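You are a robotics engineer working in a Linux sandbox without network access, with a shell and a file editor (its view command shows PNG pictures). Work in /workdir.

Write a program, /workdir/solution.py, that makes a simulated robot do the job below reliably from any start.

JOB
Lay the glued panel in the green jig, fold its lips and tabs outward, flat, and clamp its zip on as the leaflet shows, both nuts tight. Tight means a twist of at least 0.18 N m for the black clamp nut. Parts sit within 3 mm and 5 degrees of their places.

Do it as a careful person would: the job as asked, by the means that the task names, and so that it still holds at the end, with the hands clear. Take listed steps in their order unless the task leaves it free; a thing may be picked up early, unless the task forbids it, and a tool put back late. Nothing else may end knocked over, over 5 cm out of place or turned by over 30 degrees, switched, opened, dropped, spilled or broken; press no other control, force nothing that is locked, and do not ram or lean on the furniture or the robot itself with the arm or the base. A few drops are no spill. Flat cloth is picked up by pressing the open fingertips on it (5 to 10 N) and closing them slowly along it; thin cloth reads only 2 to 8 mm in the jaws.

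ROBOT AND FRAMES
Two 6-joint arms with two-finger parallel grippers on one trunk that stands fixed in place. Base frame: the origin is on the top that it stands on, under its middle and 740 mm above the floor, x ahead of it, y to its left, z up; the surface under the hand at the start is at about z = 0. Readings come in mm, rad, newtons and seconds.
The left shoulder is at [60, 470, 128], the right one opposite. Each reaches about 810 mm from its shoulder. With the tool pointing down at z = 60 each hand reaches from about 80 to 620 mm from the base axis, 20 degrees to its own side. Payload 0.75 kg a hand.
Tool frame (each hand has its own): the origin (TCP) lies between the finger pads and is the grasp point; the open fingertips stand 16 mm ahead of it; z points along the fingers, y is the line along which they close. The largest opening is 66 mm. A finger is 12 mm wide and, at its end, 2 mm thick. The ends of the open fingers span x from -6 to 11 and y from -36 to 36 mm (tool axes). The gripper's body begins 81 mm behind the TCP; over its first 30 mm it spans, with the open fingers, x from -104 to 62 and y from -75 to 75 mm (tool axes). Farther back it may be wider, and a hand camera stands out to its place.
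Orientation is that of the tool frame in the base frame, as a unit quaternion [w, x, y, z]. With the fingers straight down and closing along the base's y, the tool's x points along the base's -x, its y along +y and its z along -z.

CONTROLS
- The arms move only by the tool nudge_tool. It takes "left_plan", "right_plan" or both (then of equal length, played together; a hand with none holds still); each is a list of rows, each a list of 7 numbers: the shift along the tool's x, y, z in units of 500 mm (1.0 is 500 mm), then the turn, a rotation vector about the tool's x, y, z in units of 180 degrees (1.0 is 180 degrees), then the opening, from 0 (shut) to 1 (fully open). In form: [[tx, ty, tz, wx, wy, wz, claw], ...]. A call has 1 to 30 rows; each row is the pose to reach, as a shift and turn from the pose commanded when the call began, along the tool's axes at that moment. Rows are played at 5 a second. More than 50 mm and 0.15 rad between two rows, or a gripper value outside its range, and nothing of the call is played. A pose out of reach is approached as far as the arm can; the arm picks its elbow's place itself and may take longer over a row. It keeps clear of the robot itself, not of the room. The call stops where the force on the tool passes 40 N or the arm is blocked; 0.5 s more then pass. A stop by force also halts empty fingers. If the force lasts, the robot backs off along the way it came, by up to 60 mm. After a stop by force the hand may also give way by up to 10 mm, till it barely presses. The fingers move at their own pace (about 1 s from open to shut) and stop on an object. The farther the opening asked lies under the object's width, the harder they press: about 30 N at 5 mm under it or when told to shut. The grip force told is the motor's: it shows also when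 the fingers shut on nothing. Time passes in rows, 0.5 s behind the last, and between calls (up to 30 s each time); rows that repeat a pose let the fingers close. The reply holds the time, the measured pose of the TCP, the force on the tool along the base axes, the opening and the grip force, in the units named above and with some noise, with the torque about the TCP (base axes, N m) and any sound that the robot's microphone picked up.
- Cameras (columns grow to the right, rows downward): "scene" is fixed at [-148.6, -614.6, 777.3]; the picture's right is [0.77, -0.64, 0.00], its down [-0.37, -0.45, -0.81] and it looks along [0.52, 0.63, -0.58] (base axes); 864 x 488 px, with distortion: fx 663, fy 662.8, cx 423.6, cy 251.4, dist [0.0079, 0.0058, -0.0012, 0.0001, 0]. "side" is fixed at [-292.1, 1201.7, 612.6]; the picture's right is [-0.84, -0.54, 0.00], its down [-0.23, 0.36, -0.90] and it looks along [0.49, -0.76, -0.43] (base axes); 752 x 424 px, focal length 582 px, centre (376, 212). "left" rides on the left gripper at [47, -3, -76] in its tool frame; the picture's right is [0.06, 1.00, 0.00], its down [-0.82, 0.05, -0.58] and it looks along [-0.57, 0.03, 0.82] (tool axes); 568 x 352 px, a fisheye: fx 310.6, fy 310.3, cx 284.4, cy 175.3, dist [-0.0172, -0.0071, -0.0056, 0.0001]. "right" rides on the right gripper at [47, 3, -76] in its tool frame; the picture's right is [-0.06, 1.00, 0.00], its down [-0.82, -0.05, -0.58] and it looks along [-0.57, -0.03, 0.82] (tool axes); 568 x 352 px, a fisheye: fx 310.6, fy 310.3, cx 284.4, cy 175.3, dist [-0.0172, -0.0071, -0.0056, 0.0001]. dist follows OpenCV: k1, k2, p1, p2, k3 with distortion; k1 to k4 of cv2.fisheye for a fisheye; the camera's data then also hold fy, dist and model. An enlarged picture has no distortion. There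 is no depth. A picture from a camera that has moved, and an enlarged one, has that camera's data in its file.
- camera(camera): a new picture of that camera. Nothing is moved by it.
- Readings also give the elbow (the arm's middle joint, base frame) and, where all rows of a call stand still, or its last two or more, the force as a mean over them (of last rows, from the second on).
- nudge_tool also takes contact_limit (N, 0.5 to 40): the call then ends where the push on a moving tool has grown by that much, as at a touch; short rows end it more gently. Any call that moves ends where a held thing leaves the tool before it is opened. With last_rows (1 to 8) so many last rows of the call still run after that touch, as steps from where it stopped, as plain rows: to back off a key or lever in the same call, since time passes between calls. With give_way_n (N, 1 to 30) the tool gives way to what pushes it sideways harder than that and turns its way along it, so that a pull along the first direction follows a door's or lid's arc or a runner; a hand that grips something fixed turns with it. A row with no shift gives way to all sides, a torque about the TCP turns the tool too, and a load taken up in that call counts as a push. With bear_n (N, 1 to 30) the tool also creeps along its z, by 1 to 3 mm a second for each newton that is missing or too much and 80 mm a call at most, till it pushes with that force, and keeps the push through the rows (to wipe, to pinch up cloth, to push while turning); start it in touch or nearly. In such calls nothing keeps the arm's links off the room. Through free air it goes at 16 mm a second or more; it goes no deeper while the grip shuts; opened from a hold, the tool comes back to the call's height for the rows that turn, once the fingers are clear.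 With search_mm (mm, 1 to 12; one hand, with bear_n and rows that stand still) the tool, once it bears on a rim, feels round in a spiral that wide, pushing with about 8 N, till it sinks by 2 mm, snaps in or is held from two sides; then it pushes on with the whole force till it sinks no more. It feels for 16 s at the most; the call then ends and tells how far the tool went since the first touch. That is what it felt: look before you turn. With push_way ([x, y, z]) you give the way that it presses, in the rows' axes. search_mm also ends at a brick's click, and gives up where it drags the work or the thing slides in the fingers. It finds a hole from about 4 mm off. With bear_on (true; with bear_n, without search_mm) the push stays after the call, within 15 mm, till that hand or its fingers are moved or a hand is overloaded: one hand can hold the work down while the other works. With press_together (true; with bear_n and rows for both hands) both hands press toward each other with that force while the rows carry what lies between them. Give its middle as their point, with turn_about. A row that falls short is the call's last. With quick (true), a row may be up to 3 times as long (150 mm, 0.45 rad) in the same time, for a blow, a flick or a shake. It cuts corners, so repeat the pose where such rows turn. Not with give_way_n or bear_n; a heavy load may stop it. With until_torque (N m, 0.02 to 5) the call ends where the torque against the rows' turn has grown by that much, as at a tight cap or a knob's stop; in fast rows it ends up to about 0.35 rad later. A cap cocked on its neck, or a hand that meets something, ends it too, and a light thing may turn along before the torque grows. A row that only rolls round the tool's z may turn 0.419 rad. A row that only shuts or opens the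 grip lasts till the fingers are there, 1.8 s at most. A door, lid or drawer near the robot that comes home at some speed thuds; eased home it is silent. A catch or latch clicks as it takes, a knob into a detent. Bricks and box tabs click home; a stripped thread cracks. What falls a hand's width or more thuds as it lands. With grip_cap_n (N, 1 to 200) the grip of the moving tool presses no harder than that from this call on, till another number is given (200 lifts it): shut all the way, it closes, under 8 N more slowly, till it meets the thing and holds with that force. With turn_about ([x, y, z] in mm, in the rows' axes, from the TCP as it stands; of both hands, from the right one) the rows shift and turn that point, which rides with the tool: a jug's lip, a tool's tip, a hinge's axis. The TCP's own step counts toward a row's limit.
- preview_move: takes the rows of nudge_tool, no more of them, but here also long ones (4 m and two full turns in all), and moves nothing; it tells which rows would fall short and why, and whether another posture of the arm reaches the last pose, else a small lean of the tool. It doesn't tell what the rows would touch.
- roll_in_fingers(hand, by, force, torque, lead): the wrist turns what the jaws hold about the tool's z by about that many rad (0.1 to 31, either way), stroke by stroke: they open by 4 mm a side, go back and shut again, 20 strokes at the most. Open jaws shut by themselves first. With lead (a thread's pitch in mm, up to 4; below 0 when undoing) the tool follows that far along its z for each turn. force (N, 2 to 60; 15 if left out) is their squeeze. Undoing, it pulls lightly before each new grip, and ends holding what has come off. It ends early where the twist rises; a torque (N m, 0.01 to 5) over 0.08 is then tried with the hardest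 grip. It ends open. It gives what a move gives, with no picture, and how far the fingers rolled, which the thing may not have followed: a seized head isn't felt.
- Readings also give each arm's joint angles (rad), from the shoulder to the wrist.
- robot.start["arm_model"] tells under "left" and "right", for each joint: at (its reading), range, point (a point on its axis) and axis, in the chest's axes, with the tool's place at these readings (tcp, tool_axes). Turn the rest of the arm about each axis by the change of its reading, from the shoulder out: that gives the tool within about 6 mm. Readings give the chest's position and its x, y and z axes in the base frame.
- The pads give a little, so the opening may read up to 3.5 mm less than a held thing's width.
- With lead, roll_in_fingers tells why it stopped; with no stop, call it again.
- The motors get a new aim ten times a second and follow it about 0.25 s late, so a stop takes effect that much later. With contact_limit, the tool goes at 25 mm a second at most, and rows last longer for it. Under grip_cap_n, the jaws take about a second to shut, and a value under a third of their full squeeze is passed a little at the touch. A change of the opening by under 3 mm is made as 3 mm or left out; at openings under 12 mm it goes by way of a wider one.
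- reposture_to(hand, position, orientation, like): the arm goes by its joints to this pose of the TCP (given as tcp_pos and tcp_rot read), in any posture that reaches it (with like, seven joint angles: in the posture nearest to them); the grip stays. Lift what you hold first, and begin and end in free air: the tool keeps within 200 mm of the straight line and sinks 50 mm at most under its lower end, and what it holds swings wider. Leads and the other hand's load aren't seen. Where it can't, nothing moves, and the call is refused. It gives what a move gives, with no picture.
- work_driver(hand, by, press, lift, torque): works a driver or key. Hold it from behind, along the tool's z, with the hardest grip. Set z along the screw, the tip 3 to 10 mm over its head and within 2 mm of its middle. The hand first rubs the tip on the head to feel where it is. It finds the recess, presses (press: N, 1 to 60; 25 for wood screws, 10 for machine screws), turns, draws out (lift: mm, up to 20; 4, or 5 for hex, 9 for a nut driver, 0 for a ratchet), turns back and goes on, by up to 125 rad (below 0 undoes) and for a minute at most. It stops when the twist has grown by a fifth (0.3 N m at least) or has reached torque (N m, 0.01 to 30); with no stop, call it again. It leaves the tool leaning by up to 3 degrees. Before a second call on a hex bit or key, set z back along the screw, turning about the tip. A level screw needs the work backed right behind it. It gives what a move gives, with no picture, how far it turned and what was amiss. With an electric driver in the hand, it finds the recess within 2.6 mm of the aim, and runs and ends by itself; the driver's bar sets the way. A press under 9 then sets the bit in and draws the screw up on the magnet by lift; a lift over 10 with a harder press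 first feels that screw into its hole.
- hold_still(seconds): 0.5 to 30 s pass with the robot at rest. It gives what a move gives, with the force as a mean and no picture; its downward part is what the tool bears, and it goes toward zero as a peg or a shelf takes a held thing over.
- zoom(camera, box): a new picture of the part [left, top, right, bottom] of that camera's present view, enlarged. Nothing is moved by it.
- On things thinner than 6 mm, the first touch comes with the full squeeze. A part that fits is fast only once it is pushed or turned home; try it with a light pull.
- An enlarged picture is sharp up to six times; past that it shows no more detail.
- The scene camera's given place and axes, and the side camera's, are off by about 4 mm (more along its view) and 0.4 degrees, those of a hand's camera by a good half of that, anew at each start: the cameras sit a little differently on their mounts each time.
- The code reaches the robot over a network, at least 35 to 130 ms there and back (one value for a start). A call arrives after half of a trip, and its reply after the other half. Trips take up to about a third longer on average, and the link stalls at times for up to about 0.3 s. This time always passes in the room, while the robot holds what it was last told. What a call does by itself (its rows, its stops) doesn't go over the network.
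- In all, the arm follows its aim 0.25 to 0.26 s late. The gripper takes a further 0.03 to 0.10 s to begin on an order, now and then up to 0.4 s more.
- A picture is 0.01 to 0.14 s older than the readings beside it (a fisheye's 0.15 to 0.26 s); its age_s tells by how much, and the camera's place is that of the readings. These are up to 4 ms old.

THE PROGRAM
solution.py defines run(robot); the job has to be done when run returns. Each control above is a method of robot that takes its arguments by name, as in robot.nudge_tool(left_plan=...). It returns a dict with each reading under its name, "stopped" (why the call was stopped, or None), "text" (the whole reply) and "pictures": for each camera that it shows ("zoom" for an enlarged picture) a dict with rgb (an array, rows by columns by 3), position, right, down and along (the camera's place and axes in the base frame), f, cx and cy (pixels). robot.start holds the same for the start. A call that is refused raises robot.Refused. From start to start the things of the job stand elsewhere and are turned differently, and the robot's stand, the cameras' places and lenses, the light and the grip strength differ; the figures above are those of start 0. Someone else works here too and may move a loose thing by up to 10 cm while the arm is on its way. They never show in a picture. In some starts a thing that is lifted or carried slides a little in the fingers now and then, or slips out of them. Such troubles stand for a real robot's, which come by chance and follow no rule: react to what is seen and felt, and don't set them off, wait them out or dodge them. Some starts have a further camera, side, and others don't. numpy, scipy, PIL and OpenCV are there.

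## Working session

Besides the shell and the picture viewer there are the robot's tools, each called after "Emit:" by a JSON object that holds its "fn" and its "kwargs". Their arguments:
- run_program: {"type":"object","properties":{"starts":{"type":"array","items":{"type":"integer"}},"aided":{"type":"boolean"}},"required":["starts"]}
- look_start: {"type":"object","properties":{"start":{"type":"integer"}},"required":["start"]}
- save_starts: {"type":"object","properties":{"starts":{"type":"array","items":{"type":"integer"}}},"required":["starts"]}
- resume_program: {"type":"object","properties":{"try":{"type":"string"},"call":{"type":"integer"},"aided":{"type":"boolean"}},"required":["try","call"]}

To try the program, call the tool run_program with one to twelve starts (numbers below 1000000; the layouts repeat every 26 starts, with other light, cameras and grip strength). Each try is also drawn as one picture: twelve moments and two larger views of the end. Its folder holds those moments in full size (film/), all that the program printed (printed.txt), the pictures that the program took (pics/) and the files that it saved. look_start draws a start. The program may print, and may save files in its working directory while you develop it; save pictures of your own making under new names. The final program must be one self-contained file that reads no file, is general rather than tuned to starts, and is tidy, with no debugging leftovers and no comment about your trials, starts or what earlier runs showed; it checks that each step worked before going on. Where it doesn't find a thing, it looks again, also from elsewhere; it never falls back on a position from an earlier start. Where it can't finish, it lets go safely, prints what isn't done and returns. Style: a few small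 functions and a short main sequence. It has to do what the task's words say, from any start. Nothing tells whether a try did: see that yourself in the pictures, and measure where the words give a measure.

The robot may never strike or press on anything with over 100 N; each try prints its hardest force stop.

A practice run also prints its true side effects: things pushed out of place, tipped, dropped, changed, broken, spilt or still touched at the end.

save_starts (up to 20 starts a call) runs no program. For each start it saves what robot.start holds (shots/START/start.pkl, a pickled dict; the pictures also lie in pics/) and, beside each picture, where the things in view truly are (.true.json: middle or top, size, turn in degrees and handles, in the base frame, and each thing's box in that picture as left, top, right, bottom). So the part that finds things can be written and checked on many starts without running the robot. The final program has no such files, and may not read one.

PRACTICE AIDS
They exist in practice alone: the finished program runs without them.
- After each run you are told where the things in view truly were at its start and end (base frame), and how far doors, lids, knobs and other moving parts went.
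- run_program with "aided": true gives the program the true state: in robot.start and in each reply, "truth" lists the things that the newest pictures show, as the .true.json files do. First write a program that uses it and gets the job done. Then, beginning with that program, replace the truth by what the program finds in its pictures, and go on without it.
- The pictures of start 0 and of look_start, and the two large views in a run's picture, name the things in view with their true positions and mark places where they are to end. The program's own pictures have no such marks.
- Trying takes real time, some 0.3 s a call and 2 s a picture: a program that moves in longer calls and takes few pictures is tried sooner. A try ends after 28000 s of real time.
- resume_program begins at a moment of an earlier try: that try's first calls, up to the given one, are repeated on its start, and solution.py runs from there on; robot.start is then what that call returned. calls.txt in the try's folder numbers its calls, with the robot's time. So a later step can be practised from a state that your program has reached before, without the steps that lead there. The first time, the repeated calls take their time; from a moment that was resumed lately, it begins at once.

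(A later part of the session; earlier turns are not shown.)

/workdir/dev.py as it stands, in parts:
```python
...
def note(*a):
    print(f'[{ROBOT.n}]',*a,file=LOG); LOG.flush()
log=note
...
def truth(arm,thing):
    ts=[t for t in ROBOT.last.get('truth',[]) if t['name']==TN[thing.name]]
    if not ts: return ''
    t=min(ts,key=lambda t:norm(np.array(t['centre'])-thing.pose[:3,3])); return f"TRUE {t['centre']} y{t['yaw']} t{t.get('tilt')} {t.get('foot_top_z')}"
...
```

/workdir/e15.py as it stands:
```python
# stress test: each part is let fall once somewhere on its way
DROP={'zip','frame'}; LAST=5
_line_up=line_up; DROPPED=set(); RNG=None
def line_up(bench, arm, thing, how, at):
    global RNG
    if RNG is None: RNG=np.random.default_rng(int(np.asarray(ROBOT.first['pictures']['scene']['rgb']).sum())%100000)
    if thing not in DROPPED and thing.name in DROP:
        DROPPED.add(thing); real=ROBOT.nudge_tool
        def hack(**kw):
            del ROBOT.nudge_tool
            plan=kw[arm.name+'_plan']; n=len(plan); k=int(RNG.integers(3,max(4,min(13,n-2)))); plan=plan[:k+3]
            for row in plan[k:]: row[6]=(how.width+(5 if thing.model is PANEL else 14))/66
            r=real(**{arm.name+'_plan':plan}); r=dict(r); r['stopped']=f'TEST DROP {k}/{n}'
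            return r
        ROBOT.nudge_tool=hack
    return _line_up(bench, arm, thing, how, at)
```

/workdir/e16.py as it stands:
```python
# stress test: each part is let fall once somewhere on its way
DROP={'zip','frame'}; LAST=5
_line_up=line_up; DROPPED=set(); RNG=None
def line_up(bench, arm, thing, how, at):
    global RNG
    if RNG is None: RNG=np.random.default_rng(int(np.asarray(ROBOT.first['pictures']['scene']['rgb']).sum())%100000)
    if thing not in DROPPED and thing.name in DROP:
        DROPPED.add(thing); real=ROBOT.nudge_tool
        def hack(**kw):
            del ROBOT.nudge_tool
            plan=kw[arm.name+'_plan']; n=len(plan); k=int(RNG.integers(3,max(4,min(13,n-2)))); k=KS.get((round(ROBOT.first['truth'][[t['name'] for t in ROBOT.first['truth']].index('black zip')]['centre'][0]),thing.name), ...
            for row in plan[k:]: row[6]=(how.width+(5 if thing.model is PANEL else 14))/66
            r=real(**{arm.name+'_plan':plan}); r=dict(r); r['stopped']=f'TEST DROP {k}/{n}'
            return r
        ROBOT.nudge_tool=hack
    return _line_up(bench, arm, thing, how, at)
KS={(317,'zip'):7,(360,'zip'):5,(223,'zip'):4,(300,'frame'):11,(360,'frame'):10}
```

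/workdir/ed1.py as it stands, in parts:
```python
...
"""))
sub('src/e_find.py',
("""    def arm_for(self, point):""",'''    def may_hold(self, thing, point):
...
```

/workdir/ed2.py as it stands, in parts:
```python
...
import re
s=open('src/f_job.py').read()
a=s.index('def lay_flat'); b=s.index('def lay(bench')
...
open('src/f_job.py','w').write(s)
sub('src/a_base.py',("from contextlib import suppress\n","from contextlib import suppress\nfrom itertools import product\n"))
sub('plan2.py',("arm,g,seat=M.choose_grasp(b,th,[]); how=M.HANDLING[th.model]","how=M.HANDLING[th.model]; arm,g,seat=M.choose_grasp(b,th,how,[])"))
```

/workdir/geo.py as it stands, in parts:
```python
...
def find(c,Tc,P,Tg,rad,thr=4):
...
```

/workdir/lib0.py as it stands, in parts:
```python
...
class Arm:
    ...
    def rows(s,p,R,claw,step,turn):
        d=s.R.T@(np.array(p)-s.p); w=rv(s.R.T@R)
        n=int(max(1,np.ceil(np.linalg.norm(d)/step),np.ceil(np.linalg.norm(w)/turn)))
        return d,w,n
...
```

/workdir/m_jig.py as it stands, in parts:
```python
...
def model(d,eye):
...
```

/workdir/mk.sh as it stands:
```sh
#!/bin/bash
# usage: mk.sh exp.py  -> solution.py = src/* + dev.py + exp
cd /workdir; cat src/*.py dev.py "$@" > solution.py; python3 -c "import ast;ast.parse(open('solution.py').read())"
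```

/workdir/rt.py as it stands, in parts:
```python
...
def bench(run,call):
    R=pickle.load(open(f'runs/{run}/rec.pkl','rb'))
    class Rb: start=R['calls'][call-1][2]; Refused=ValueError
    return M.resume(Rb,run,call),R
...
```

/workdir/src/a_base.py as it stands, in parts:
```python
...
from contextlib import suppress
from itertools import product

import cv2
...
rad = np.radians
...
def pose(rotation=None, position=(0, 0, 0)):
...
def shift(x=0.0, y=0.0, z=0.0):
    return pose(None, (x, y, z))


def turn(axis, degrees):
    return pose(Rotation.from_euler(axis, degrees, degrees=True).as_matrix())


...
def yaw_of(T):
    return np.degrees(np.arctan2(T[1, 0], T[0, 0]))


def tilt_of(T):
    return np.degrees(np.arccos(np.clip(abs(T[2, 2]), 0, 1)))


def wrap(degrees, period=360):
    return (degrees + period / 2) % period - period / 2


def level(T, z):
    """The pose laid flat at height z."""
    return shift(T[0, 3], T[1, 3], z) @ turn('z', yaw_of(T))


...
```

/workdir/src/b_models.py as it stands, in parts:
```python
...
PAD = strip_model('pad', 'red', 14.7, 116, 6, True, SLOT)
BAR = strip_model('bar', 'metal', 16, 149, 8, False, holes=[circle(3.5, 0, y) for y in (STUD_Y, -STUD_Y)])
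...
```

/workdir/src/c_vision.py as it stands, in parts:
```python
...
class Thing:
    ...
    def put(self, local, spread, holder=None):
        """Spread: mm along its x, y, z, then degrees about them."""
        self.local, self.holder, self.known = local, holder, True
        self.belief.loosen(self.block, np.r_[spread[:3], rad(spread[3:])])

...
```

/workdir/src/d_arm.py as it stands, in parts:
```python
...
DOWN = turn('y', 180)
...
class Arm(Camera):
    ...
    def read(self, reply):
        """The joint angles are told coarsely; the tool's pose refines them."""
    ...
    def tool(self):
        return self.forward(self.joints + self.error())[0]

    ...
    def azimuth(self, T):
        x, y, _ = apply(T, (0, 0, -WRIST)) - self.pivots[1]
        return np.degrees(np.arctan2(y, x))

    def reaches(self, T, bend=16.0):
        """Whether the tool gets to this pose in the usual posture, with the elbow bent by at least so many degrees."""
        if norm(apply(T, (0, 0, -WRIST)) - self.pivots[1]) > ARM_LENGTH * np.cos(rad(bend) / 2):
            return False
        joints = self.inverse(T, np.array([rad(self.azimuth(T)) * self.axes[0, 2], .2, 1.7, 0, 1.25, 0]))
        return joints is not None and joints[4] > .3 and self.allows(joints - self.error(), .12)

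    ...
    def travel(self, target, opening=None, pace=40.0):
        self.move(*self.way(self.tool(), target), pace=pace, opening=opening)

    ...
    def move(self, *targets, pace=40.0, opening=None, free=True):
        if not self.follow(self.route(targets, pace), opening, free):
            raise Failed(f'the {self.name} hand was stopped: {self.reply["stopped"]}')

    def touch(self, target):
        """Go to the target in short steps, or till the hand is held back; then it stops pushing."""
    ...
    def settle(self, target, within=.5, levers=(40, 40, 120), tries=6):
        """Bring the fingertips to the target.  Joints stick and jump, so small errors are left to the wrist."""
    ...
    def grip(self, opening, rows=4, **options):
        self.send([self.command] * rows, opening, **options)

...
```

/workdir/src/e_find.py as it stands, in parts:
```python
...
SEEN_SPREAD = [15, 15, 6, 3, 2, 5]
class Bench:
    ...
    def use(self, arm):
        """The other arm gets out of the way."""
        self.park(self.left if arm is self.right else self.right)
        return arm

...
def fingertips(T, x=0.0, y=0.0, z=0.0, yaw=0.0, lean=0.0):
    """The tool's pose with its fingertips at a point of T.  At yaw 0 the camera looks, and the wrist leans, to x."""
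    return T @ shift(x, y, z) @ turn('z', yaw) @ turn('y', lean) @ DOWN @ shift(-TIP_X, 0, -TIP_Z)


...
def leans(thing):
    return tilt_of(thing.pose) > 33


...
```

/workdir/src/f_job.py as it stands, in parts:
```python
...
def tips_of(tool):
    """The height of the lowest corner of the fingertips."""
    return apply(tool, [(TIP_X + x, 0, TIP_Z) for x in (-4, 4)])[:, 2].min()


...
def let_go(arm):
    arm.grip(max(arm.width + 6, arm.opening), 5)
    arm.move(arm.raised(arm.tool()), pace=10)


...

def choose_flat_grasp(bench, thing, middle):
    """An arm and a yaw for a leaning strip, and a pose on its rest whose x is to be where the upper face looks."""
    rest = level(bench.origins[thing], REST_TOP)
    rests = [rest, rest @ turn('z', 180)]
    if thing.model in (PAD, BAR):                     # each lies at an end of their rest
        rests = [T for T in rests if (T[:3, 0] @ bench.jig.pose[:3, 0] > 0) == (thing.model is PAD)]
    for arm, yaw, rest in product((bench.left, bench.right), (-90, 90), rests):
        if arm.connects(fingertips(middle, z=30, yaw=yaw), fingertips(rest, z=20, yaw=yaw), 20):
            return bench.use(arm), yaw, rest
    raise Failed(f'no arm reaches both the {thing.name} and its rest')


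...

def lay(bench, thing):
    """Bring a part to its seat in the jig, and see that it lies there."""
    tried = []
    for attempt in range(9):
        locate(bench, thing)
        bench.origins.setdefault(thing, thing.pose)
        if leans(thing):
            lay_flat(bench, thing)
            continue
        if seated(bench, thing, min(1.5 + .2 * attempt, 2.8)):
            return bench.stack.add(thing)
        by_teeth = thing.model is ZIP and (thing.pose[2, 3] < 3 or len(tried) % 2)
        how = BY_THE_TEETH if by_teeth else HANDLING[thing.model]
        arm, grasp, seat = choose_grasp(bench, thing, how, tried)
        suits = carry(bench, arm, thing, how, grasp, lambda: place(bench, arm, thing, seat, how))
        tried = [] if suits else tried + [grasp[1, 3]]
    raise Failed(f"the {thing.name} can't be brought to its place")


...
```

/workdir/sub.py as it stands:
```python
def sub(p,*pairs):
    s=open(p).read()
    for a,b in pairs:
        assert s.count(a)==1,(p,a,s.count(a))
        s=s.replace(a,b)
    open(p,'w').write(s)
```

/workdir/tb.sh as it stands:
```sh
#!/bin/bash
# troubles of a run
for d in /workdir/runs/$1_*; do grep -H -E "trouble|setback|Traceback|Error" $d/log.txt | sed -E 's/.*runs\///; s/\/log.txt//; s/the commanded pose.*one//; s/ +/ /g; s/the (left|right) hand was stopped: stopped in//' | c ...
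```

```bash
cd /workdir && cat > ed3.py <<'E'
from sub import sub
s=open('src/f_job.py').read()
a=s.index('def choose_flat_grasp'); b=s.index('def lay(bench')
s=s[:a]+'''def back_to_rest(bench, arm, thing):
    """Lift the pad or bar between the fingers onto its rest.  It may stand on edge there, so a finger tips it."""
    arm.grip(0, 8, grip_cap_n=20)
    note('leaning grip', arm.width, tips_of(arm.tool()), truth(arm, thing))  #DEV
    rest = shift(*bench.origins[thing][:3, 3]) @ turn('z', yaw_of(bench.jig.pose))
    inward = 20 if thing.model is PAD else -20
    arm.travel(fingertips(rest, inward, z=20, yaw=-90), pace=20)
    arm.touch(fingertips(rest, inward, z=1, yaw=-90))
    arm.grip(44, 6)
    arm.move(fingertips(rest, inward, z=20, yaw=-90), fingertips(rest, -inward, z=20, yaw=-90), pace=5)
    note('leaning swept', truth(arm, thing))  #DEV
    thing.put(rest, SEEN_SPREAD)


def lay_flat(bench, thing):
    """The open fingers go astride a strip that leans on an edge.  Where there is room, they push it off that edge."""
    middle = level(thing.pose @ shift(z=thing.model.height / 2), 0)
    arm = bench.use(bench.left if bench.left.reaches(middle @ shift(z=100) @ DOWN) else bench.right)
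    yaw = min((-90, 90), key=lambda yaw: abs(wrap(yaw_of(middle) + yaw - arm.azimuth(middle @ DOWN))))
    above = fingertips(middle, z=thing.pose[2, 3] + 32, yaw=yaw)
    arm.travel(above, 42)
    arm.settle(above, within=.8)
    arm.touch(fingertips(middle, z=2, yaw=yaw))
    if thing.model in (PAD, BAR):
        return back_to_rest(bench, arm, thing)
    downhill = -np.sign(thing.pose[2, 0]) * middle[:3, 0]
    note('leaning astride', tips_of(arm.tool()), truth(arm, thing))  #DEV
    arm.move(shift(z=2) @ arm.tool(), pace=2, free=False)
    arm.touch(shift(*30 * downhill) @ arm.tool())
    note('leaning pushed', tips_of(arm.tool()), truth(arm, thing))  #DEV
    let_go(arm)


'''+s[b:]
open('src/f_job.py','w').write(s)
sub('src/a_base.py',("from itertools import product\n",""),('''def tilt_of(T):
    return np.degrees(np.arccos(np.clip(abs(T[2, 2]), 0, 1)))


''',''))
sub('src/e_find.py',("return tilt_of(thing.pose) > 33","return abs(thing.pose[2, 0]) > np.sin(rad(20))"))
E
python3 ed3.py; grep -n tilt_of src/*.py dev.py e16.py; ./mk.sh e16.py
```

```text
(no output)
```

Emit:
{"fn": "run_program", "kwargs": {"starts": [236,247,235], "aided": true}}

```text
start 236: the program ran to its end; ended at 543 s after 297 calls; force stops 0; side effects: none; picture: runs/082_start236/film.png
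truly, at the start (base frame, mm): glued purse panel middle [298.0, 412.0, 15.0], turned -76.0 degrees; black zip middle [300.0, -128.0, 17.0], turned -7.0 degrees; white stiffener frame middle [292.0, -194.0, 15.0], turned -7.0 degrees; red press pad middle [438.0, 115.0, 17.0], turned -90.0 degrees; press bar middle [502.0, 115.0, 18.0], turned -90.0 degrees; black clamp nut middle [482.0, 475.0, 8.0], turned 19.0 degrees; black clamp nut middle [471.0, 389.0, 8.0], turned 16.0 degrees; zip rest middle [296.0, -161.0, 7.0], turned -97.0 degrees; bar rest middle [470.0, 115.0, 7.0], turned -90.0 degrees; lower window lip middle [321.0, 418.0, 19.0], turned to 68.0 degrees (shut 0.0, open 110.0); upper window lip middle [334.0, 421.0, 19.0], turned to 68.0 degrees (shut 0.0, open 110.0); panel rest middle [298.0, 412.0, 7.0], turned -76.0 degrees; first end tab middle [306.0, 503.0, 18.0], turned to 68.0 degrees (shut 0.0, open 110.0); leaflet middle [633.0, 70.0, 133.0], turned -90.0 degrees; slotted plate middle [370.0, -365.0, 17.0], turned 0.0 degrees; plate rest middle [370.0, -365.0, 7.0], turned -90.0 degrees
truly, at the end (base frame, mm): glued purse panel middle [305.0, 115.0, 21.0], turned -90.0 degrees; black zip middle [335.0, 114.0, 25.0], turned -90.0 degrees; white stiffener frame middle [336.0, 116.0, 24.0], turned -90.0 degrees; red press pad middle [438.0, 115.0, 17.0], turned -90.0 degrees; press bar middle [502.0, 115.0, 18.0], turned -90.0 degrees; black clamp nut middle [482.0, 475.0, 8.0], turned 19.0 degrees; black clamp nut middle [471.0, 389.0, 8.0], turned 16.0 degrees; panel rest middle [298.0, 412.0, 7.0], turned -76.0 degrees; letter e type middle [388.0, -467.0, 20.0], turned -90.0 degrees; letter r type middle [388.0, -511.0, 20.0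], turned 90.0 degrees; slotted plate middle [370.0, -365.0, 17.0], turned 0.0 degrees; plate rest middle [370.0, -365.0, 7.0], turned -90.0 degrees; letter t type middle [442.0, -489.0, 20.0], turned -90.0 degrees; letter m type middle [442.0, -533.0, 20.0], turned -90.0 degrees; type board middle [415.0, -555.0, 5.0], turned -90.0 degrees; leaflet middle [609.0, -555.0, 133.0], turned -90.0 degrees
truly, parts that move: lower window lip turns from 0 (shut) to 110 (open) degrees: 68 at the start, -0 to 68 on the way, -0 at the end; upper window lip turns from 0 (shut) to 110 (open) degrees: 68 at the start, -0 to 68 on the way, -0 at the end; first end tab turns from 0 (shut) to 110 (open) degrees: 68 at the start, -0 to 68 on the way, -0 at the end; second end tab turns from 0 (shut) to 110 (open) degrees: 68 at the start, -0 to 68 on the way, -0 at the end

start 247: the program ran to its end; ended at 548 s after 290 calls; force stops 0; side effects: none; picture: runs/082_start247/film.png
truly, at the start (base frame, mm): glued purse panel middle [262.0, 396.0, 15.0], turned -81.0 degrees; black zip middle [360.0, -141.0, 17.0], turned -4.0 degrees; white stiffener frame middle [355.0, -207.0, 15.0], turned -4.0 degrees; red press pad middle [436.0, 108.0, 17.0], turned -91.0 degrees; press bar middle [500.0, 107.0, 18.0], turned -91.0 degrees; black clamp nut middle [382.0, 466.0, 8.0], turned -14.0 degrees; black clamp nut middle [451.0, 340.0, 8.0], turned 118.0 degrees; zip rest middle [358.0, -174.0, 7.0], turned -94.0 degrees; bar rest middle [468.0, 107.0, 7.0], turned -91.0 degrees; second end tab middle [306.0, 315.0, 18.0], turned to 68.0 degrees (shut 0.0, open 110.0); upper window lip middle [299.0, 401.0, 19.0], turned to 68.0 degrees (shut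 0.0, open 110.0); lower window lip middle [286.0, 399.0, 19.0], turned to 68.0 degrees (shut 0.0, open 110.0); panel rest middle [262.0, 396.0, 7.0], turned -81.0 degrees; leaflet middle [638.0, 122.0, 133.0], turned -88.0 degrees; slotted plate middle [370.0, -365.0, 17.0], turned 0.0 degrees; plate rest middle [370.0, -365.0, 7.0], turned -90.0 degrees
truly, at the end (base frame, mm): glued purse panel middle [305.0, 114.0, 21.0], turned -90.0 degrees; black zip middle [336.0, 115.0, 25.0], turned -90.0 degrees; white stiffener frame middle [336.0, 115.0, 24.0], turned -90.0 degrees; red press pad middle [436.0, 108.0, 17.0], turned -91.0 degrees; press bar middle [500.0, 107.0, 18.0], turned -91.0 degrees; black clamp nut middle [382.0, 466.0, 8.0], turned -14.0 degrees; black clamp nut middle [451.0, 340.0, 8.0], turned 118.0 degrees; letter e type middle [388.0, -467.0, 20.0], turned -90.0 degrees; letter r type middle [388.0, -511.0, 20.0], turned 90.0 degrees; panel rest middle [262.0, 396.0, 7.0], turned -81.0 degrees; slotted plate middle [370.0, -365.0, 17.0], turned 0.0 degrees; plate rest middle [370.0, -365.0, 7.0], turned -90.0 degrees; letter t type middle [442.0, -489.0, 20.0], turned -90.0 degrees; letter m type middle [442.0, -533.0, 20.0], turned -90.0 degrees; type board middle [415.0, -555.0, 5.0], turned -90.0 degrees; leaflet middle [609.0, -555.0, 133.0], turned -90.0 degrees
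truly, parts that move: second end tab turns from 0 (shut) to 110 (open) degrees: 68 at the start, -0 to 68 on the way, -0 at the end; upper window lip turns from 0 (shut) to 110 (open) degrees: 68 at the start, 0.2 to 68 on the way, 0.2 at the end; lower window lip turns from 0 (shut) to 110 (open) degrees: 68 at the start, -0 to 68 on the way, -0 at the end; first end tab turns from 0 (shut) to 110 (open) degrees: 68 at the start, -0 to 68 on the way, -0 at the end

start 235: the program ran to its end; ended at 475 s after 239 calls; force stops 0; side effects: none; picture: runs/082_start235/film.png
truly, at the start (base frame, mm): glued purse panel middle [335.0, 416.0, 15.0], turned -88.0 degrees; black zip middle [317.0, -147.0, 17.0], turned 34.0 degrees; white stiffener frame middle [354.0, -202.0, 15.0], turned 34.0 degrees; red press pad middle [439.0, 149.0, 17.0], turned -91.0 degrees; press bar middle [503.0, 148.0, 18.0], turned -91.0 degrees; black clamp nut middle [133.0, 341.0, 8.0], turned 90.0 degrees; black clamp nut middle [582.0, 373.0, 8.0], turned -56.0 degrees; letter e type middle [388.0, -467.0, 20.0], turned -90.0 degrees; letter r type middle [388.0, -511.0, 20.0], turned 90.0 degrees; letter t type middle [442.0, -489.0, 20.0], turned -90.0 degrees; letter m type middle [442.0, -533.0, 20.0], turned -90.0 degrees; slotted plate middle [370.0, -365.0, 17.0], turned 0.0 degrees; type board middle [415.0, -555.0, 5.0], turned -90.0 degrees; plate rest middle [370.0, -365.0, 7.0], turned -90.0 degrees; leaflet middle [609.0, -555.0, 133.0], turned -90.0 degrees; lower window lip middle [359.0, 416.0, 19.0], turned to 68.0 degrees (shut 0.0, open 110.0)
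truly, at the end (base frame, mm): glued purse panel middle [305.0, 115.0, 21.0], turned -90.0 degrees; black zip middle [335.0, 114.0, 25.0], turned -90.0 degrees; white stiffener frame middle [334.0, 115.0, 24.0], turned 90.0 degrees; red press pad middle [439.0, 149.0, 17.0], turned -91.0 degrees; press bar middle [503.0, 148.0, 18.0], turned -91.0 degrees; black clamp nut middle [133.0, 341.0, 8.0], turned 90.0 degrees; black clamp nut middle [582.0, 373.0, 8.0], turned -56.0 degrees; letter e type middle [388.0, -467.0, 20.0], turned -90.0 degrees; letter r type middle [388.0, -511.0, 20.0], turned 90.0 degrees; panel rest middle [335.0, 416.0, 7.0], turned -88.0 degrees; slotted plate middle [370.0, -365.0, 17.0], turned 0.0 degrees; plate rest middle [370.0, -365.0, 7.0], turned -90.0 degrees; letter t type middle [442.0, -489.0, 20.0], turned -90.0 degrees; letter m type middle [442.0, -533.0, 20.0], turned -90.0 degrees; type board middle [415.0, -555.0, 5.0], turned -90.0 degrees; leaflet middle [609.0, -555.0, 133.0], turned -90.0 degrees
truly, parts that move: lower window lip turns from 0 (shut) to 110 (open) degrees: 68 at the start, -0 to 68 on the way, -0 at the end; upper window lip turns from 0 (shut) to 110 (open) degrees: 68 at the start, -0 to 68 on the way, -0 at the end; second end tab turns from 0 (shut) to 110 (open) degrees: 68 at the start, -0 to 68 on the way, -0 at the end; first end tab turns from 0 (shut) to 110 (open) degrees: 68 at the start, -0 to 68 on the way, -0 at the end
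```

```bash
cd /workdir && ./tb.sh 082 | cut -c1-150 | head -24; grep -H -E "leaning" runs/082*/log.txt | cut -c1-150
```

```text
082_start235:[100] trouble the right hand was stopped: TEST DROP 7/28 44.3 TRUE [306.0, -80.0, 6.0] y4.0 t14 [0.0, 12.0]
082_start235:[124] trouble the fingers missed the zip 17.3 TRUE [305.0, -76.0, 7.0] y4.0 t15 [0.0, 13.0]
082_start235:[142] trouble the fingers missed the zip 0.0 TRUE [306.0, -72.0, 3.0] y5.0 t0 [0.0, 5.0]
082_start235:[196] trouble the right hand was stopped: TEST DROP 5/29 47.5 TRUE [337.0, -156.0, 15.0] y16.0 t0 [14.0, 16.0]
082_start236:[96] trouble the right hand was stopped: TEST DROP 3/23 44.5 TRUE [302.0, -124.0, 17.0] y-10.0 t0 [14.0, 19.0]
082_start236:[158] trouble the right hand was stopped: TEST DROP 11/23 47.6 TRUE [309.0, -15.0, 30.0] y-70.0 t26 [21.0, 38.0]
082_start236:[228] trouble the fingers don't get down to the frame 47.2 TRUE [289.0, -26.0, 23.0] y-102.0 t8 [10.0, 36.0]
082_start236:[240] trouble the fingers don't get down to the frame 48.2 TRUE [289.0, -26.0, 23.0] y-102.0 t8 [10.0, 36.0]
082_start236:[252] trouble the fingers don't get down to the frame 47.5 TRUE [289.0, -26.0, 23.0] y-102.0 t8 [10.0, 36.0]
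082_start247:[98] trouble the right hand was stopped: TEST DROP 5/23 44.5 TRUE [358.0, -85.0, 3.0] y-13.0 t0 [0.0, 5.0]
082_start247:[162] trouble the right hand was stopped: TEST DROP 10/23 47.5 TRUE [339.0, -52.0, 25.0] y-38.0 t36 [0.0, 51.0]
082_start247:[218] trouble the fingers don't get down to the frame 47.5 TRUE [329.0, -62.0, 16.0] y-28.0 t14 [0.0, 31.0]
082_start247:[238] trouble  row 6 (left hand): the held thing left the tool; 8.1 TRUE [328.0, -61.0, 16.0] y-29.0 t14 [0.0, 32.0]
runs/082_start236/log.txt:[181] leaning astride 30.472425078440732 TRUE [309.0, -15.0, 30.0] y-70.0 t26 [21.0, 38.0]
runs/082_start236/log.txt:[186] leaning pushed 30.038951860191172 TRUE [309.0, -15.0, 30.0] y-70.0 t26 [21.0, 38.0]
runs/082_start236/log.txt:[204] leaning astride 30.438538682299118 TRUE [309.0, -15.0, 30.0] y-70.0 t26 [21.0, 38.0]
runs/082_start236/log.txt:[215] leaning pushed 37.01265829741908 TRUE [283.0, -25.0, 34.0] y-104.0 t50 [18.0, 50.0]
runs/082_start247/log.txt:[187] leaning astride 31.02459324666216 TRUE [339.0, -52.0, 25.0] y-38.0 t36 [0.0, 51.0]
runs/082_start247/log.txt:[198] leaning pushed 30.443500617993152 TRUE [329.0, -62.0, 16.0] y-28.0 t14 [0.0, 31.0]
```

```bash
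cd /workdir && ./mk.sh e3.py; cat > q5.py <<'E'
import glob,re,collections
n=0; rows=[]
for f in sorted(glob.glob('runs/0[5-7]*_start*/log.txt')):
    t=open(f).read()
    if 'TEST DROP' in t or 'checkpoint put on and tighten the left' not in t: continue
    n+=1; thing=None; lifted=None
    for l in t.split('\n'):
        m=re.search(r'\] grasp (\w+)',l)
        if m: thing=m.group(1); lifted=False; inhand=0
        if '] lifted' in l: lifted=True
        if '] in hand' in l: inhand+=1
        if 'trouble' in l and ('left the tool' in l or 'slipped' in l):
            rows.append((f[5:-8],thing,lifted,inhand,re.search(r'row \d+',l).group(0) if 'row ' in l else '',l[l.find('TRUE'):][:50]))
print(n,len(rows))
for r in rows: print(*r)
E
python3 q5.py
```

```text
77 13
068_start134 panel True 0 row 4 TRUE [232.0, 416.0, 15.0] y-99.0 t0 [14.0, 15.0]
068_start134 panel True 0 row 4 TRUE [234.0, 417.0, 15.0] y-98.0 t0 [14.0, 15.0]
068_start141 frame False 0 row 6 TRUE [366.0, -164.0, 15.0] y-1.0 t0 [14.0, 16.0]
069_start132 panel False 0 row 7 TRUE [297.0, 411.0, 15.0] y-75.0 t0 [14.0, 15.0]
069_start146 frame False 0 row 7 TRUE [329.0, -187.0, 15.0] y-16.0 t0 [14.0, 16.0]
069_start157 bar True 0 row 5 TRUE [504.0, 150.0, 18.0] y-81.0 t0 [14.0, 22.0]
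069_start160 panel True 0 row 4 TRUE [233.0, 416.0, 15.0] y-99.0 t0 [14.0, 15.0]
069_start160 panel False 0 row 5 TRUE [305.0, 115.0, 21.0] y-90.0 t0 [20.0, 21.0]
072_start163 panel True 0 row 7 TRUE [256.0, 420.0, 15.0] y-89.0 t0 [14.0, 15.0]
073_start185 panel True 0 row 8 TRUE [319.0, 310.0, 37.0] y-92.0 t17 [6.0, 68.0]
073_start191 panel False 0 row 5 TRUE [305.0, 115.0, 21.0] y-90.0 t0 [20.0, 21.0]
074_start218 panel True 0 row 6 TRUE [296.0, 452.0, 15.0] y-81.0 t0 [14.0, 15.0]
077_start50 panel False 0 row 6 TRUE [252.0, 466.0, 15.0] y-93.0 t0 [14.0, 15.0]
```

```bash
cd /workdir && sed -e "s/DROP={'zip','frame'}; LAST=5/DROP={'panel'}; LAST=3/" e15.py > e17.py && ./mk.sh e17.py; head -3 e17.py
```

```text
# stress test: each part is let fall once somewhere on its way
DROP={'panel'}; LAST=3
_line_up=line_up; DROPPED=set(); RNG=None
```

Emit:
{"fn": "run_program", "kwargs": {"starts": [261,263,266,268,270,273,278,281], "aided": true}}

```text
start 261: the program ran to its end; ended at 561 s after 227 calls; force stops 0; side effects: none; picture: runs/083_start261/film.png
truly, at the start (base frame, mm): glued purse panel middle [335.0, 416.0, 15.0], turned -88.0 degrees; black zip middle [317.0, -147.0, 17.0], turned 34.0 degrees; white stiffener frame middle [354.0, -202.0, 15.0], turned 34.0 degrees; red press pad middle [439.0, 149.0, 17.0], turned -91.0 degrees; press bar middle [503.0, 148.0, 18.0], turned -91.0 degrees; black clamp nut middle [133.0, 341.0, 8.0], turned 90.0 degrees; black clamp nut middle [582.0, 373.0, 8.0], turned -56.0 degrees; letter e type middle [388.0, -467.0, 20.0], turned -90.0 degrees; letter r type middle [388.0, -511.0, 20.0], turned 90.0 degrees; letter t type middle [442.0, -489.0, 20.0], turned -90.0 degrees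; letter m type middle [442.0, -533.0, 20.0], turned -90.0 degrees; slotted plate middle [370.0, -365.0, 17.0], turned 0.0 degrees; type board middle [415.0, -555.0, 5.0], turned -90.0 degrees; plate rest middle [370.0, -365.0, 7.0], turned -90.0 degrees; leaflet middle [609.0, -555.0, 133.0], turned -90.0 degrees; lower window lip middle [359.0, 416.0, 19.0], turned to 68.0 degrees (shut 0.0, open 110.0)
truly, at the end (base frame, mm): glued purse panel middle [318.0, 229.0, 48.0], turned -89.0 degrees; black zip middle [317.0, -147.0, 17.0], turned 34.0 degrees; white stiffener frame middle [354.0, -202.0, 15.0], turned 34.0 degrees; red press pad middle [439.0, 149.0, 17.0], turned -91.0 degrees; press bar middle [503.0, 148.0, 18.0], turned -91.0 degrees; black clamp nut middle [133.0, 341.0, 8.0], turned 90.0 degrees; black clamp nut middle [582.0, 373.0, 8.0], turned -56.0 degrees; letter e type middle [388.0, -467.0, 20.0], turned -90.0 degrees; letter r type middle [388.0, -511.0, 20.0], turned 90.0 degrees; panel rest middle [335.0, 416.0, 7.0], turned -88.0 degrees; slotted plate middle [370.0, -365.0, 17.0], turned 0.0 degrees; plate rest middle [370.0, -365.0, 7.0], turned -90.0 degrees; letter t type middle [442.0, -489.0, 20.0], turned -90.0 degrees; letter m type middle [442.0, -533.0, 20.0], turned -90.0 degrees; type board middle [415.0, -555.0, 5.0], turned -90.0 degrees; lower window lip middle [340.0, 229.0, 58.0], turned to 68.0 degrees (shut 0.0, open 110.0)
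truly, parts that move: lower window lip turns from 0 (shut) to 110 (open) degrees: 68 at the start, 68 to 68 on the way, 68 at the end; upper window lip turns from 0 (shut) to 110 (open) degrees: 68 at the start, 67.8 to 68 on the way, 67.8 at the end; second end tab turns from 0 (shut) to 110 (open) degrees: 68 at the start, 68 to 68 on the way, 68 at the end; first end tab turns from 0 (shut) to 110 (open) degrees: 68 at the start, 68 to 68 on the way, 68 at the end
NOT DONE lay the panel and fold its lips and tabs

start 263: the program ran to its end; ended at 222 s after 110 calls; force stops 0; side effects: none; picture: runs/083_start263/film.png
truly, at the start (base frame, mm): glued purse panel middle [320.0, 402.0, 15.0], turned -91.0 degrees; black zip middle [223.0, -78.0, 17.0], turned -23.0 degrees; white stiffener frame middle [197.0, -139.0, 15.0], turned -23.0 degrees; red press pad middle [428.0, 98.0, 17.0], turned -91.0 degrees; press bar middle [492.0, 97.0, 18.0], turned -91.0 degrees; black clamp nut middle [426.0, 416.0, 8.0], turned 67.0 degrees; black clamp nut middle [444.0, 296.0, 8.0], turned 142.0 degrees; zip rest middle [210.0, -108.0, 7.0], turned -113.0 degrees; bar rest middle [460.0, 98.0, 7.0], turned -91.0 degrees; lower window lip middle [344.0, 401.0, 19.0], turned to 68.0 degrees (shut 0.0, open 110.0); upper window lip middle [357.0, 401.0, 19.0], turned to 68.0 degrees (shut 0.0, open 110.0); panel rest middle [320.0, 402.0, 7.0], turned -91.0 degrees; first end tab middle [351.0, 487.0, 18.0], turned to 68.0 degrees (shut 0.0, open 110.0); leaflet middle [634.0, 149.0, 133.0], turned -88.0 degrees; slotted plate middle [370.0, -365.0, 17.0], turned 0.0 degrees; plate rest middle [370.0, -365.0, 7.0], turned -90.0 degrees
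truly, at the end (base frame, mm): glued purse panel middle [305.0, 116.0, 21.0], turned -90.0 degrees; black zip middle [223.0, -78.0, 17.0], turned -23.0 degrees; white stiffener frame middle [197.0, -139.0, 15.0], turned -23.0 degrees; red press pad middle [428.0, 98.0, 17.0], turned -91.0 degrees; press bar middle [492.0, 97.0, 18.0], turned -91.0 degrees; black clamp nut middle [426.0, 416.0, 8.0], turned 67.0 degrees; black clamp nut middle [444.0, 296.0, 8.0], turned 142.0 degrees; letter e type middle [388.0, -467.0, 20.0], turned -90.0 degrees; panel rest middle [320.0, 402.0, 7.0], turned -91.0 degrees; letter r type middle [388.0, -511.0, 20.0], turned 90.0 degrees; slotted plate middle [370.0, -365.0, 17.0], turned 0.0 degrees; letter t type middle [442.0, -489.0, 20.0], turned -90.0 degrees; plate rest middle [370.0, -365.0, 7.0], turned -90.0 degrees; letter m type middle [442.0, -533.0, 20.0], turned -90.0 degrees; type board middle [415.0, -555.0, 5.0], turned -90.0 degrees; first end tab middle [336.0, 203.0, 22.0], turned to -0.0 degrees (shut 0.0, open 110.0)
truly, parts that move: lower window lip turns from 0 (shut) to 110 (open) degrees: 68 at the start, -0 to 68 on the way, -0 at the end; upper window lip turns from 0 (shut) to 110 (open) degrees: 68 at the start, -0 to 68 on the way, -0 at the end; first end tab turns from 0 (shut) to 110 (open) degrees: 68 at the start, -0 to 68 on the way, -0 at the end; second end tab turns from 0 (shut) to 110 (open) degrees: 68 at the start, -0 to 68 on the way, 0 at the end

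start 266: the program ran to its end; ended at 240 s after 125 calls; force stops 0; side effects: none; picture: runs/083_start266/film.png
truly, at the start (base frame, mm): glued purse panel middle [276.0, 423.0, 15.0], turned -104.0 degrees; black zip middle [324.0, -134.0, 17.0], turned 25.0 degrees; white stiffener frame middle [351.0, -194.0, 15.0], turned 25.0 degrees; red press pad middle [438.0, 115.0, 17.0], turned -90.0 degrees; press bar middle [502.0, 115.0, 18.0], turned -90.0 degrees; black clamp nut middle [444.0, 322.0, 8.0], turned -79.0 degrees; black clamp nut middle [447.0, 408.0, 8.0], turned 74.0 degrees; letter e type middle [388.0, -467.0, 20.0], turned -90.0 degrees; letter r type middle [388.0, -511.0, 20.0], turned 90.0 degrees; letter t type middle [442.0, -489.0, 20.0], turned -90.0 degrees; letter m type middle [442.0, -533.0, 20.0], turned -90.0 degrees; slotted plate middle [370.0, -365.0, 17.0], turned 0.0 degrees; type board middle [415.0, -555.0, 5.0], turned -90.0 degrees; plate rest middle [370.0, -365.0, 7.0], turned -90.0 degrees; leaflet middle [609.0, -555.0, 133.0], turned -90.0 degrees; upper window lip middle [312.0, 414.0, 19.0], turned to 68.0 degrees (shut 0.0, open 110.0)
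truly, at the end (base frame, mm): glued purse panel middle [305.0, 114.0, 21.0], turned -90.0 degrees; black zip middle [324.0, -134.0, 17.0], turned 25.0 degrees; white stiffener frame middle [351.0, -194.0, 15.0], turned 25.0 degrees; red press pad middle [438.0, 115.0, 17.0], turned -90.0 degrees; press bar middle [502.0, 115.0, 18.0], turned -90.0 degrees; black clamp nut middle [444.0, 322.0, 8.0], turned -79.0 degrees; black clamp nut middle [447.0, 408.0, 8.0], turned 74.0 degrees; panel rest middle [276.0, 423.0, 7.0], turned -104.0 degrees; letter e type middle [388.0, -467.0, 20.0], turned -90.0 degrees; letter r type middle [388.0, -511.0, 20.0], turned 90.0 degrees; slotted plate middle [370.0, -365.0, 17.0], turned 0.0 degrees; plate rest middle [370.0, -365.0, 7.0], turned -90.0 degrees; letter t type middle [442.0, -489.0, 20.0], turned -90.0 degrees; letter m type middle [442.0, -533.0, 20.0], turned -90.0 degrees; type board middle [415.0, -555.0, 5.0], turned -90.0 degrees; first end tab middle [336.0, 201.0, 22.0], turned to -0.0 degrees (shut 0.0, open 110.0)
truly, parts that move: upper window lip turns from 0 (shut) to 110 (open) degrees: 68 at the start, -0 to 68 on the way, -0 at the end; lower window lip turns from 0 (shut) to 110 (open) degrees: 68 at the start, -0 to 68 on the way, -0 at the end; second end tab turns from 0 (shut) to 110 (open) degrees: 68 at the start, -0 to 68 on the way, -0 at the end; first end tab turns from 0 (shut) to 110 (open) degrees: 68 at the start, -0 to 68 on the way, -0 at the end

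start 268: the program ran to its end; ended at 257 s after 137 calls; force stops 0; side effects: none; picture: runs/083_start268/film.png
truly, at the start (base frame, mm): glued purse panel middle [287.0, 515.0, 15.0], turned -101.0 degrees; black zip middle [397.0, -34.0, 17.0], turned -19.0 degrees; white stiffener frame middle [375.0, -96.0, 15.0], turned -19.0 degrees; red press pad middle [438.0, 215.0, 17.0], turned -90.0 degrees; press bar middle [502.0, 215.0, 18.0], turned -90.0 degrees; black clamp nut middle [479.0, 526.0, 8.0], turned 110.0 degrees; black clamp nut middle [248.0, 236.0, 8.0], turned -157.0 degrees; letter m type middle [442.0, -433.0, 20.0], turned -90.0 degrees; letter r type middle [388.0, -411.0, 20.0], turned 90.0 degrees; type board middle [415.0, -455.0, 5.0], turned -90.0 degrees; letter t type middle [442.0, -389.0, 20.0], turned -90.0 degrees; letter e type middle [388.0, -367.0, 20.0], turned -90.0 degrees; leaflet middle [609.0, -455.0, 133.0], turned -90.0 degrees; slotted plate middle [370.0, -265.0, 17.0], turned 0.0 degrees; plate rest middle [370.0, -265.0, 7.0], turned -90.0 degrees; lower window lip middle [311.0, 511.0, 19.0], turned to 68.0 degrees (shut 0.0, open 110.0)
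truly, at the end (base frame, mm): glued purse panel middle [306.0, 214.0, 21.0], turned -90.0 degrees; black zip middle [397.0, -34.0, 17.0], turned -19.0 degrees; white stiffener frame middle [375.0, -96.0, 15.0], turned -19.0 degrees; red press pad middle [438.0, 215.0, 17.0], turned -90.0 degrees; press bar middle [502.0, 215.0, 18.0], turned -90.0 degrees; black clamp nut middle [479.0, 526.0, 8.0], turned 110.0 degrees; black clamp nut middle [179.0, 227.0, 8.0], turned -162.0 degrees; panel rest middle [287.0, 515.0, 7.0], turned -101.0 degrees; letter r type middle [388.0, -411.0, 20.0], turned 90.0 degrees; letter e type middle [388.0, -367.0, 20.0], turned -90.0 degrees; type board middle [415.0, -455.0, 5.0], turned -90.0 degrees; letter m type middle [442.0, -433.0, 20.0], turned -90.0 degrees; letter t type middle [442.0, -389.0, 20.0], turned -90.0 degrees; first end tab middle [336.0, 302.0, 22.0], turned to -0.0 degrees (shut 0.0, open 110.0); slotted plate middle [370.0, -265.0, 17.0], turned 0.0 degrees; plate rest middle [370.0, -265.0, 7.0], turned -90.0 degrees
truly, parts that move: lower window lip turns from 0 (shut) to 110 (open) degrees: 68 at the start, -0 to 68 on the way, -0 at the end; upper window lip turns from 0 (shut) to 110 (open) degrees: 68 at the start, -0 to 68 on the way, -0 at the end; second end tab turns from 0 (shut) to 110 (open) degrees: 68 at the start, -0 to 68 on the way, -0 at the end; first end tab turns from 0 (shut) to 110 (open) degrees: 68 at the start, -0 to 68 on the way, -0 at the end

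start 270: the program ran to its end; ended at 206 s after 108 calls; force stops 0; side effects: none; picture: runs/083_start270/film.png
truly, at the start (base frame, mm): glued purse panel middle [299.0, 475.0, 15.0], turned -82.0 degrees; black zip middle [196.0, -60.0, 17.0], turned -9.0 degrees; white stiffener frame middle [185.0, -125.0, 15.0], turned -9.0 degrees; red press pad middle [376.0, 145.0, 17.0], turned -90.0 degrees; press bar middle [440.0, 145.0, 18.0], turned -90.0 degrees; black clamp nut middle [177.0, 357.0, 8.0], turned 15.0 degrees; black clamp nut middle [497.0, 444.0, 8.0], turned 108.0 degrees; letter m type middle [392.0, -483.0, 20.0], turned -90.0 degrees; letter t type middle [392.0, -439.0, 20.0], turned -90.0 degrees; letter r type middle [338.0, -461.0, 20.0], turned 90.0 degrees; leaflet middle [559.0, -505.0, 133.0], turned -90.0 degrees; letter e type middle [338.0, -417.0, 20.0], turned -90.0 degrees; type board middle [365.0, -505.0, 5.0], turned -90.0 degrees; slotted plate middle [320.0, -315.0, 17.0], turned 0.0 degrees; plate rest middle [320.0, -315.0, 7.0], turned -90.0 degrees; lower window lip middle [322.0, 479.0, 19.0], turned to 68.0 degrees (shut 0.0, open 110.0)
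truly, at the end (base frame, mm): glued purse panel middle [256.0, 164.0, 21.0], turned -90.0 degrees; black zip middle [196.0, -60.0, 17.0], turned -9.0 degrees; white stiffener frame middle [185.0, -125.0, 15.0], turned -9.0 degrees; red press pad middle [376.0, 145.0, 17.0], turned -90.0 degrees; press bar middle [440.0, 145.0, 18.0], turned -90.0 degrees; black clamp nut middle [177.0, 357.0, 8.0], turned 15.0 degrees; black clamp nut middle [497.0, 444.0, 8.0], turned 108.0 degrees; letter r type middle [338.0, -461.0, 20.0], turned 90.0 degrees; letter e type middle [338.0, -417.0, 20.0], turned -90.0 degrees; panel rest middle [299.0, 475.0, 7.0], turned -82.0 degrees; letter m type middle [392.0, -483.0, 20.0], turned -90.0 degrees; letter t type middle [392.0, -439.0, 20.0], turned -90.0 degrees; type board middle [365.0, -505.0, 5.0], turned -90.0 degrees; slotted plate middle [320.0, -315.0, 17.0], turned 0.0 degrees; plate rest middle [320.0, -315.0, 7.0], turned -90.0 degrees; leaflet middle [559.0, -505.0, 133.0], turned -90.0 degrees
truly, parts that move: lower window lip turns from 0 (shut) to 110 (open) degrees: 68 at the start, -0 to 68 on the way, -0 at the end; upper window lip turns from 0 (shut) to 110 (open) degrees: 68 at the start, -0 to 68 on the way, -0 at the end; second end tab turns from 0 (shut) to 110 (open) degrees: 68 at the start, -0 to 68 on the way, -0 at the end; first end tab turns from 0 (shut) to 110 (open) degrees: 68 at the start, -0 to 68 on the way, -0 at the end

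start 273: the program ran to its end; ended at 199 s after 97 calls; force stops 0; side effects: none; picture: runs/083_start273/film.png
truly, at the start (base frame, mm): glued purse panel middle [262.0, 396.0, 15.0], turned -81.0 degrees; black zip middle [360.0, -141.0, 17.0], turned -4.0 degrees; white stiffener frame middle [355.0, -207.0, 15.0], turned -4.0 degrees; red press pad middle [436.0, 108.0, 17.0], turned -91.0 degrees; press bar middle [500.0, 107.0, 18.0], turned -91.0 degrees; black clamp nut middle [382.0, 466.0, 8.0], turned -14.0 degrees; black clamp nut middle [451.0, 340.0, 8.0], turned 118.0 degrees; upper window lip middle [299.0, 401.0, 19.0], turned to 68.0 degrees (shut 0.0, open 110.0); lower window lip middle [286.0, 399.0, 19.0], turned to 68.0 degrees (shut 0.0, open 110.0); panel rest middle [262.0, 396.0, 7.0], turned -81.0 degrees; zip rest middle [358.0, -174.0, 7.0], turned -94.0 degrees; first end tab middle [279.0, 485.0, 18.0], turned to 68.0 degrees (shut 0.0, open 110.0); bar rest middle [468.0, 107.0, 7.0], turned -91.0 degrees; leaflet middle [638.0, 122.0, 133.0], turned -88.0 degrees; slotted plate middle [370.0, -365.0, 17.0], turned 0.0 degrees; plate rest middle [370.0, -365.0, 7.0], turned -90.0 degrees
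truly, at the end (base frame, mm): glued purse panel middle [305.0, 115.0, 21.0], turned -90.0 degrees; black zip middle [360.0, -141.0, 17.0], turned -4.0 degrees; white stiffener frame middle [355.0, -207.0, 15.0], turned -4.0 degrees; red press pad middle [436.0, 108.0, 17.0], turned -91.0 degrees; press bar middle [500.0, 107.0, 18.0], turned -91.0 degrees; black clamp nut middle [382.0, 466.0, 8.0], turned -14.0 degrees; black clamp nut middle [451.0, 340.0, 8.0], turned 118.0 degrees; letter e type middle [388.0, -467.0, 20.0], turned -90.0 degrees; letter r type middle [388.0, -511.0, 20.0], turned 90.0 degrees; panel rest middle [262.0, 396.0, 7.0], turned -81.0 degrees; slotted plate middle [370.0, -365.0, 17.0], turned 0.0 degrees; letter t type middle [442.0, -489.0, 20.0], turned -90.0 degrees; plate rest middle [370.0, -365.0, 7.0], turned -90.0 degrees; letter m type middle [442.0, -533.0, 20.0], turned -90.0 degrees; type board middle [415.0, -555.0, 5.0], turned -90.0 degrees; first end tab middle [335.0, 202.0, 22.0], turned to -0.0 degrees (shut 0.0, open 110.0)
truly, parts that move: upper window lip turns from 0 (shut) to 110 (open) degrees: 68 at the start, -0 to 68 on the way, -0 at the end; lower window lip turns from 0 (shut) to 110 (open) degrees: 68 at the start, -0 to 68 on the way, -0 at the end; first end tab turns from 0 (shut) to 110 (open) degrees: 68 at the start, -0 to 68 on the way, -0 at the end; second end tab turns from 0 (shut) to 110 (open) degrees: 68 at the start, -0 to 68 on the way, 0 at the end

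start 278: the program ran to its end; ended at 203 s after 106 calls; force stops 0; side effects: none; picture: runs/083_start278/film.png
truly, at the start (base frame, mm): glued purse panel middle [343.0, 412.0, 15.0], turned -91.0 degrees; black zip middle [360.0, -105.0, 17.0], turned -3.0 degrees; white stiffener frame middle [357.0, -170.0, 15.0], turned -3.0 degrees; red press pad middle [433.0, 105.0, 17.0], turned -87.0 degrees; press bar middle [497.0, 109.0, 18.0], turned -87.0 degrees; black clamp nut middle [462.0, 460.0, 8.0], turned -143.0 degrees; black clamp nut middle [513.0, 479.0, 8.0], turned 178.0 degrees; letter e type middle [388.0, -467.0, 20.0], turned -90.0 degrees; letter r type middle [388.0, -511.0, 20.0], turned 90.0 degrees; letter t type middle [442.0, -489.0, 20.0], turned -90.0 degrees; letter m type middle [442.0, -533.0, 20.0], turned -90.0 degrees; upper window lip middle [380.0, 412.0, 19.0], turned to 68.0 degrees (shut 0.0, open 110.0); slotted plate middle [370.0, -365.0, 17.0], turned 0.0 degrees; type board middle [415.0, -555.0, 5.0], turned -90.0 degrees; lower window lip middle [367.0, 412.0, 19.0], turned to 68.0 degrees (shut 0.0, open 110.0); second end tab middle [372.0, 326.0, 18.0], turned to 68.0 degrees (shut 0.0, open 110.0)
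truly, at the end (base frame, mm): glued purse panel middle [305.0, 116.0, 21.0], turned -90.0 degrees; black zip middle [360.0, -105.0, 17.0], turned -3.0 degrees; white stiffener frame middle [357.0, -170.0, 15.0], turned -3.0 degrees; red press pad middle [433.0, 105.0, 17.0], turned -87.0 degrees; press bar middle [497.0, 109.0, 18.0], turned -87.0 degrees; black clamp nut middle [462.0, 460.0, 8.0], turned -143.0 degrees; black clamp nut middle [513.0, 479.0, 8.0], turned 178.0 degrees; letter e type middle [388.0, -467.0, 20.0], turned -90.0 degrees; letter r type middle [388.0, -511.0, 20.0], turned 90.0 degrees; panel rest middle [343.0, 412.0, 7.0], turned -91.0 degrees; slotted plate middle [370.0, -365.0, 17.0], turned 0.0 degrees; plate rest middle [370.0, -365.0, 7.0], turned -90.0 degrees; letter t type middle [442.0, -489.0, 20.0], turned -90.0 degrees; letter m type middle [442.0, -533.0, 20.0], turned -90.0 degrees; type board middle [415.0, -555.0, 5.0], turned -90.0 degrees; first end tab middle [335.0, 203.0, 22.0], turned to -0.0 degrees (shut 0.0, open 110.0)
truly, parts that move: upper window lip turns from 0 (shut) to 110 (open) degrees: 68 at the start, -0 to 68 on the way, -0 at the end; lower window lip turns from 0 (shut) to 110 (open) degrees: 68 at the start, -0 to 68 on the way, -0 at the end; second end tab turns from 0 (shut) to 110 (open) degrees: 68 at the start, -0 to 68 on the way, 0 at the end; first end tab turns from 0 (shut) to 110 (open) degrees: 68 at the start, -0 to 68 on the way, -0 at the end

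start 281: the program ran to its end; ended at 193 s after 97 calls; force stops 0; side effects: none; picture: runs/083_start281/film.png
truly, at the start (base frame, mm): glued purse panel middle [235.0, 428.0, 15.0], turned -94.0 degrees; black zip middle [225.0, -82.0, 17.0], turned -28.0 degrees; white stiffener frame middle [194.0, -140.0, 15.0], turned -28.0 degrees; red press pad middle [432.0, 100.0, 17.0], turned -86.0 degrees; press bar middle [496.0, 104.0, 18.0], turned -86.0 degrees; black clamp nut middle [352.0, 445.0, 8.0], turned -101.0 degrees; black clamp nut middle [399.0, 392.0, 8.0], turned 64.0 degrees; letter e type middle [388.0, -467.0, 20.0], turned -90.0 degrees; letter r type middle [388.0, -511.0, 20.0], turned 90.0 degrees; letter t type middle [442.0, -489.0, 20.0], turned -90.0 degrees; letter m type middle [442.0, -533.0, 20.0], turned -90.0 degrees; slotted plate middle [370.0, -365.0, 17.0], turned 0.0 degrees; type board middle [415.0, -555.0, 5.0], turned -90.0 degrees; plate rest middle [370.0, -365.0, 7.0], turned -90.0 degrees; leaflet middle [609.0, -555.0, 133.0], turned -90.0 degrees; lower window lip middle [259.0, 426.0, 19.0], turned to 68.0 degrees (shut 0.0, open 110.0)
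truly, at the end (base frame, mm): glued purse panel middle [305.0, 114.0, 21.0], turned -90.0 degrees; black zip middle [225.0, -82.0, 17.0], turned -28.0 degrees; white stiffener frame middle [194.0, -140.0, 15.0], turned -28.0 degrees; red press pad middle [432.0, 100.0, 17.0], turned -86.0 degrees; press bar middle [496.0, 104.0, 18.0], turned -86.0 degrees; black clamp nut middle [352.0, 445.0, 8.0], turned -101.0 degrees; black clamp nut middle [399.0, 392.0, 8.0], turned 64.0 degrees; letter e type middle [388.0, -467.0, 20.0], turned -90.0 degrees; panel rest middle [235.0, 428.0, 7.0], turned -94.0 degrees; letter r type middle [388.0, -511.0, 20.0], turned 90.0 degrees; slotted plate middle [370.0, -365.0, 17.0], turned 0.0 degrees; plate rest middle [370.0, -365.0, 7.0], turned -90.0 degrees; letter t type middle [442.0, -489.0, 20.0], turned -90.0 degrees; letter m type middle [442.0, -533.0, 20.0], turned -90.0 degrees; type board middle [415.0, -555.0, 5.0], turned -90.0 degrees; first end tab middle [336.0, 202.0, 22.0], turned to -0.0 degrees (shut 0.0, open 110.0)
truly, parts that move: lower window lip turns from 0 (shut) to 110 (open) degrees: 68 at the start, -0 to 68 on the way, -0 at the end; upper window lip turns from 0 (shut) to 110 (open) degrees: 68 at the start, -0 to 68 on the way, -0 at the end; second end tab turns from 0 (shut) to 110 (open) degrees: 68 at the start, -0 to 68 on the way, -0 at the end; first end tab turns from 0 (shut) to 110 (open) degrees: 68 at the start, -0 to 68 on the way, -0 at the end
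```

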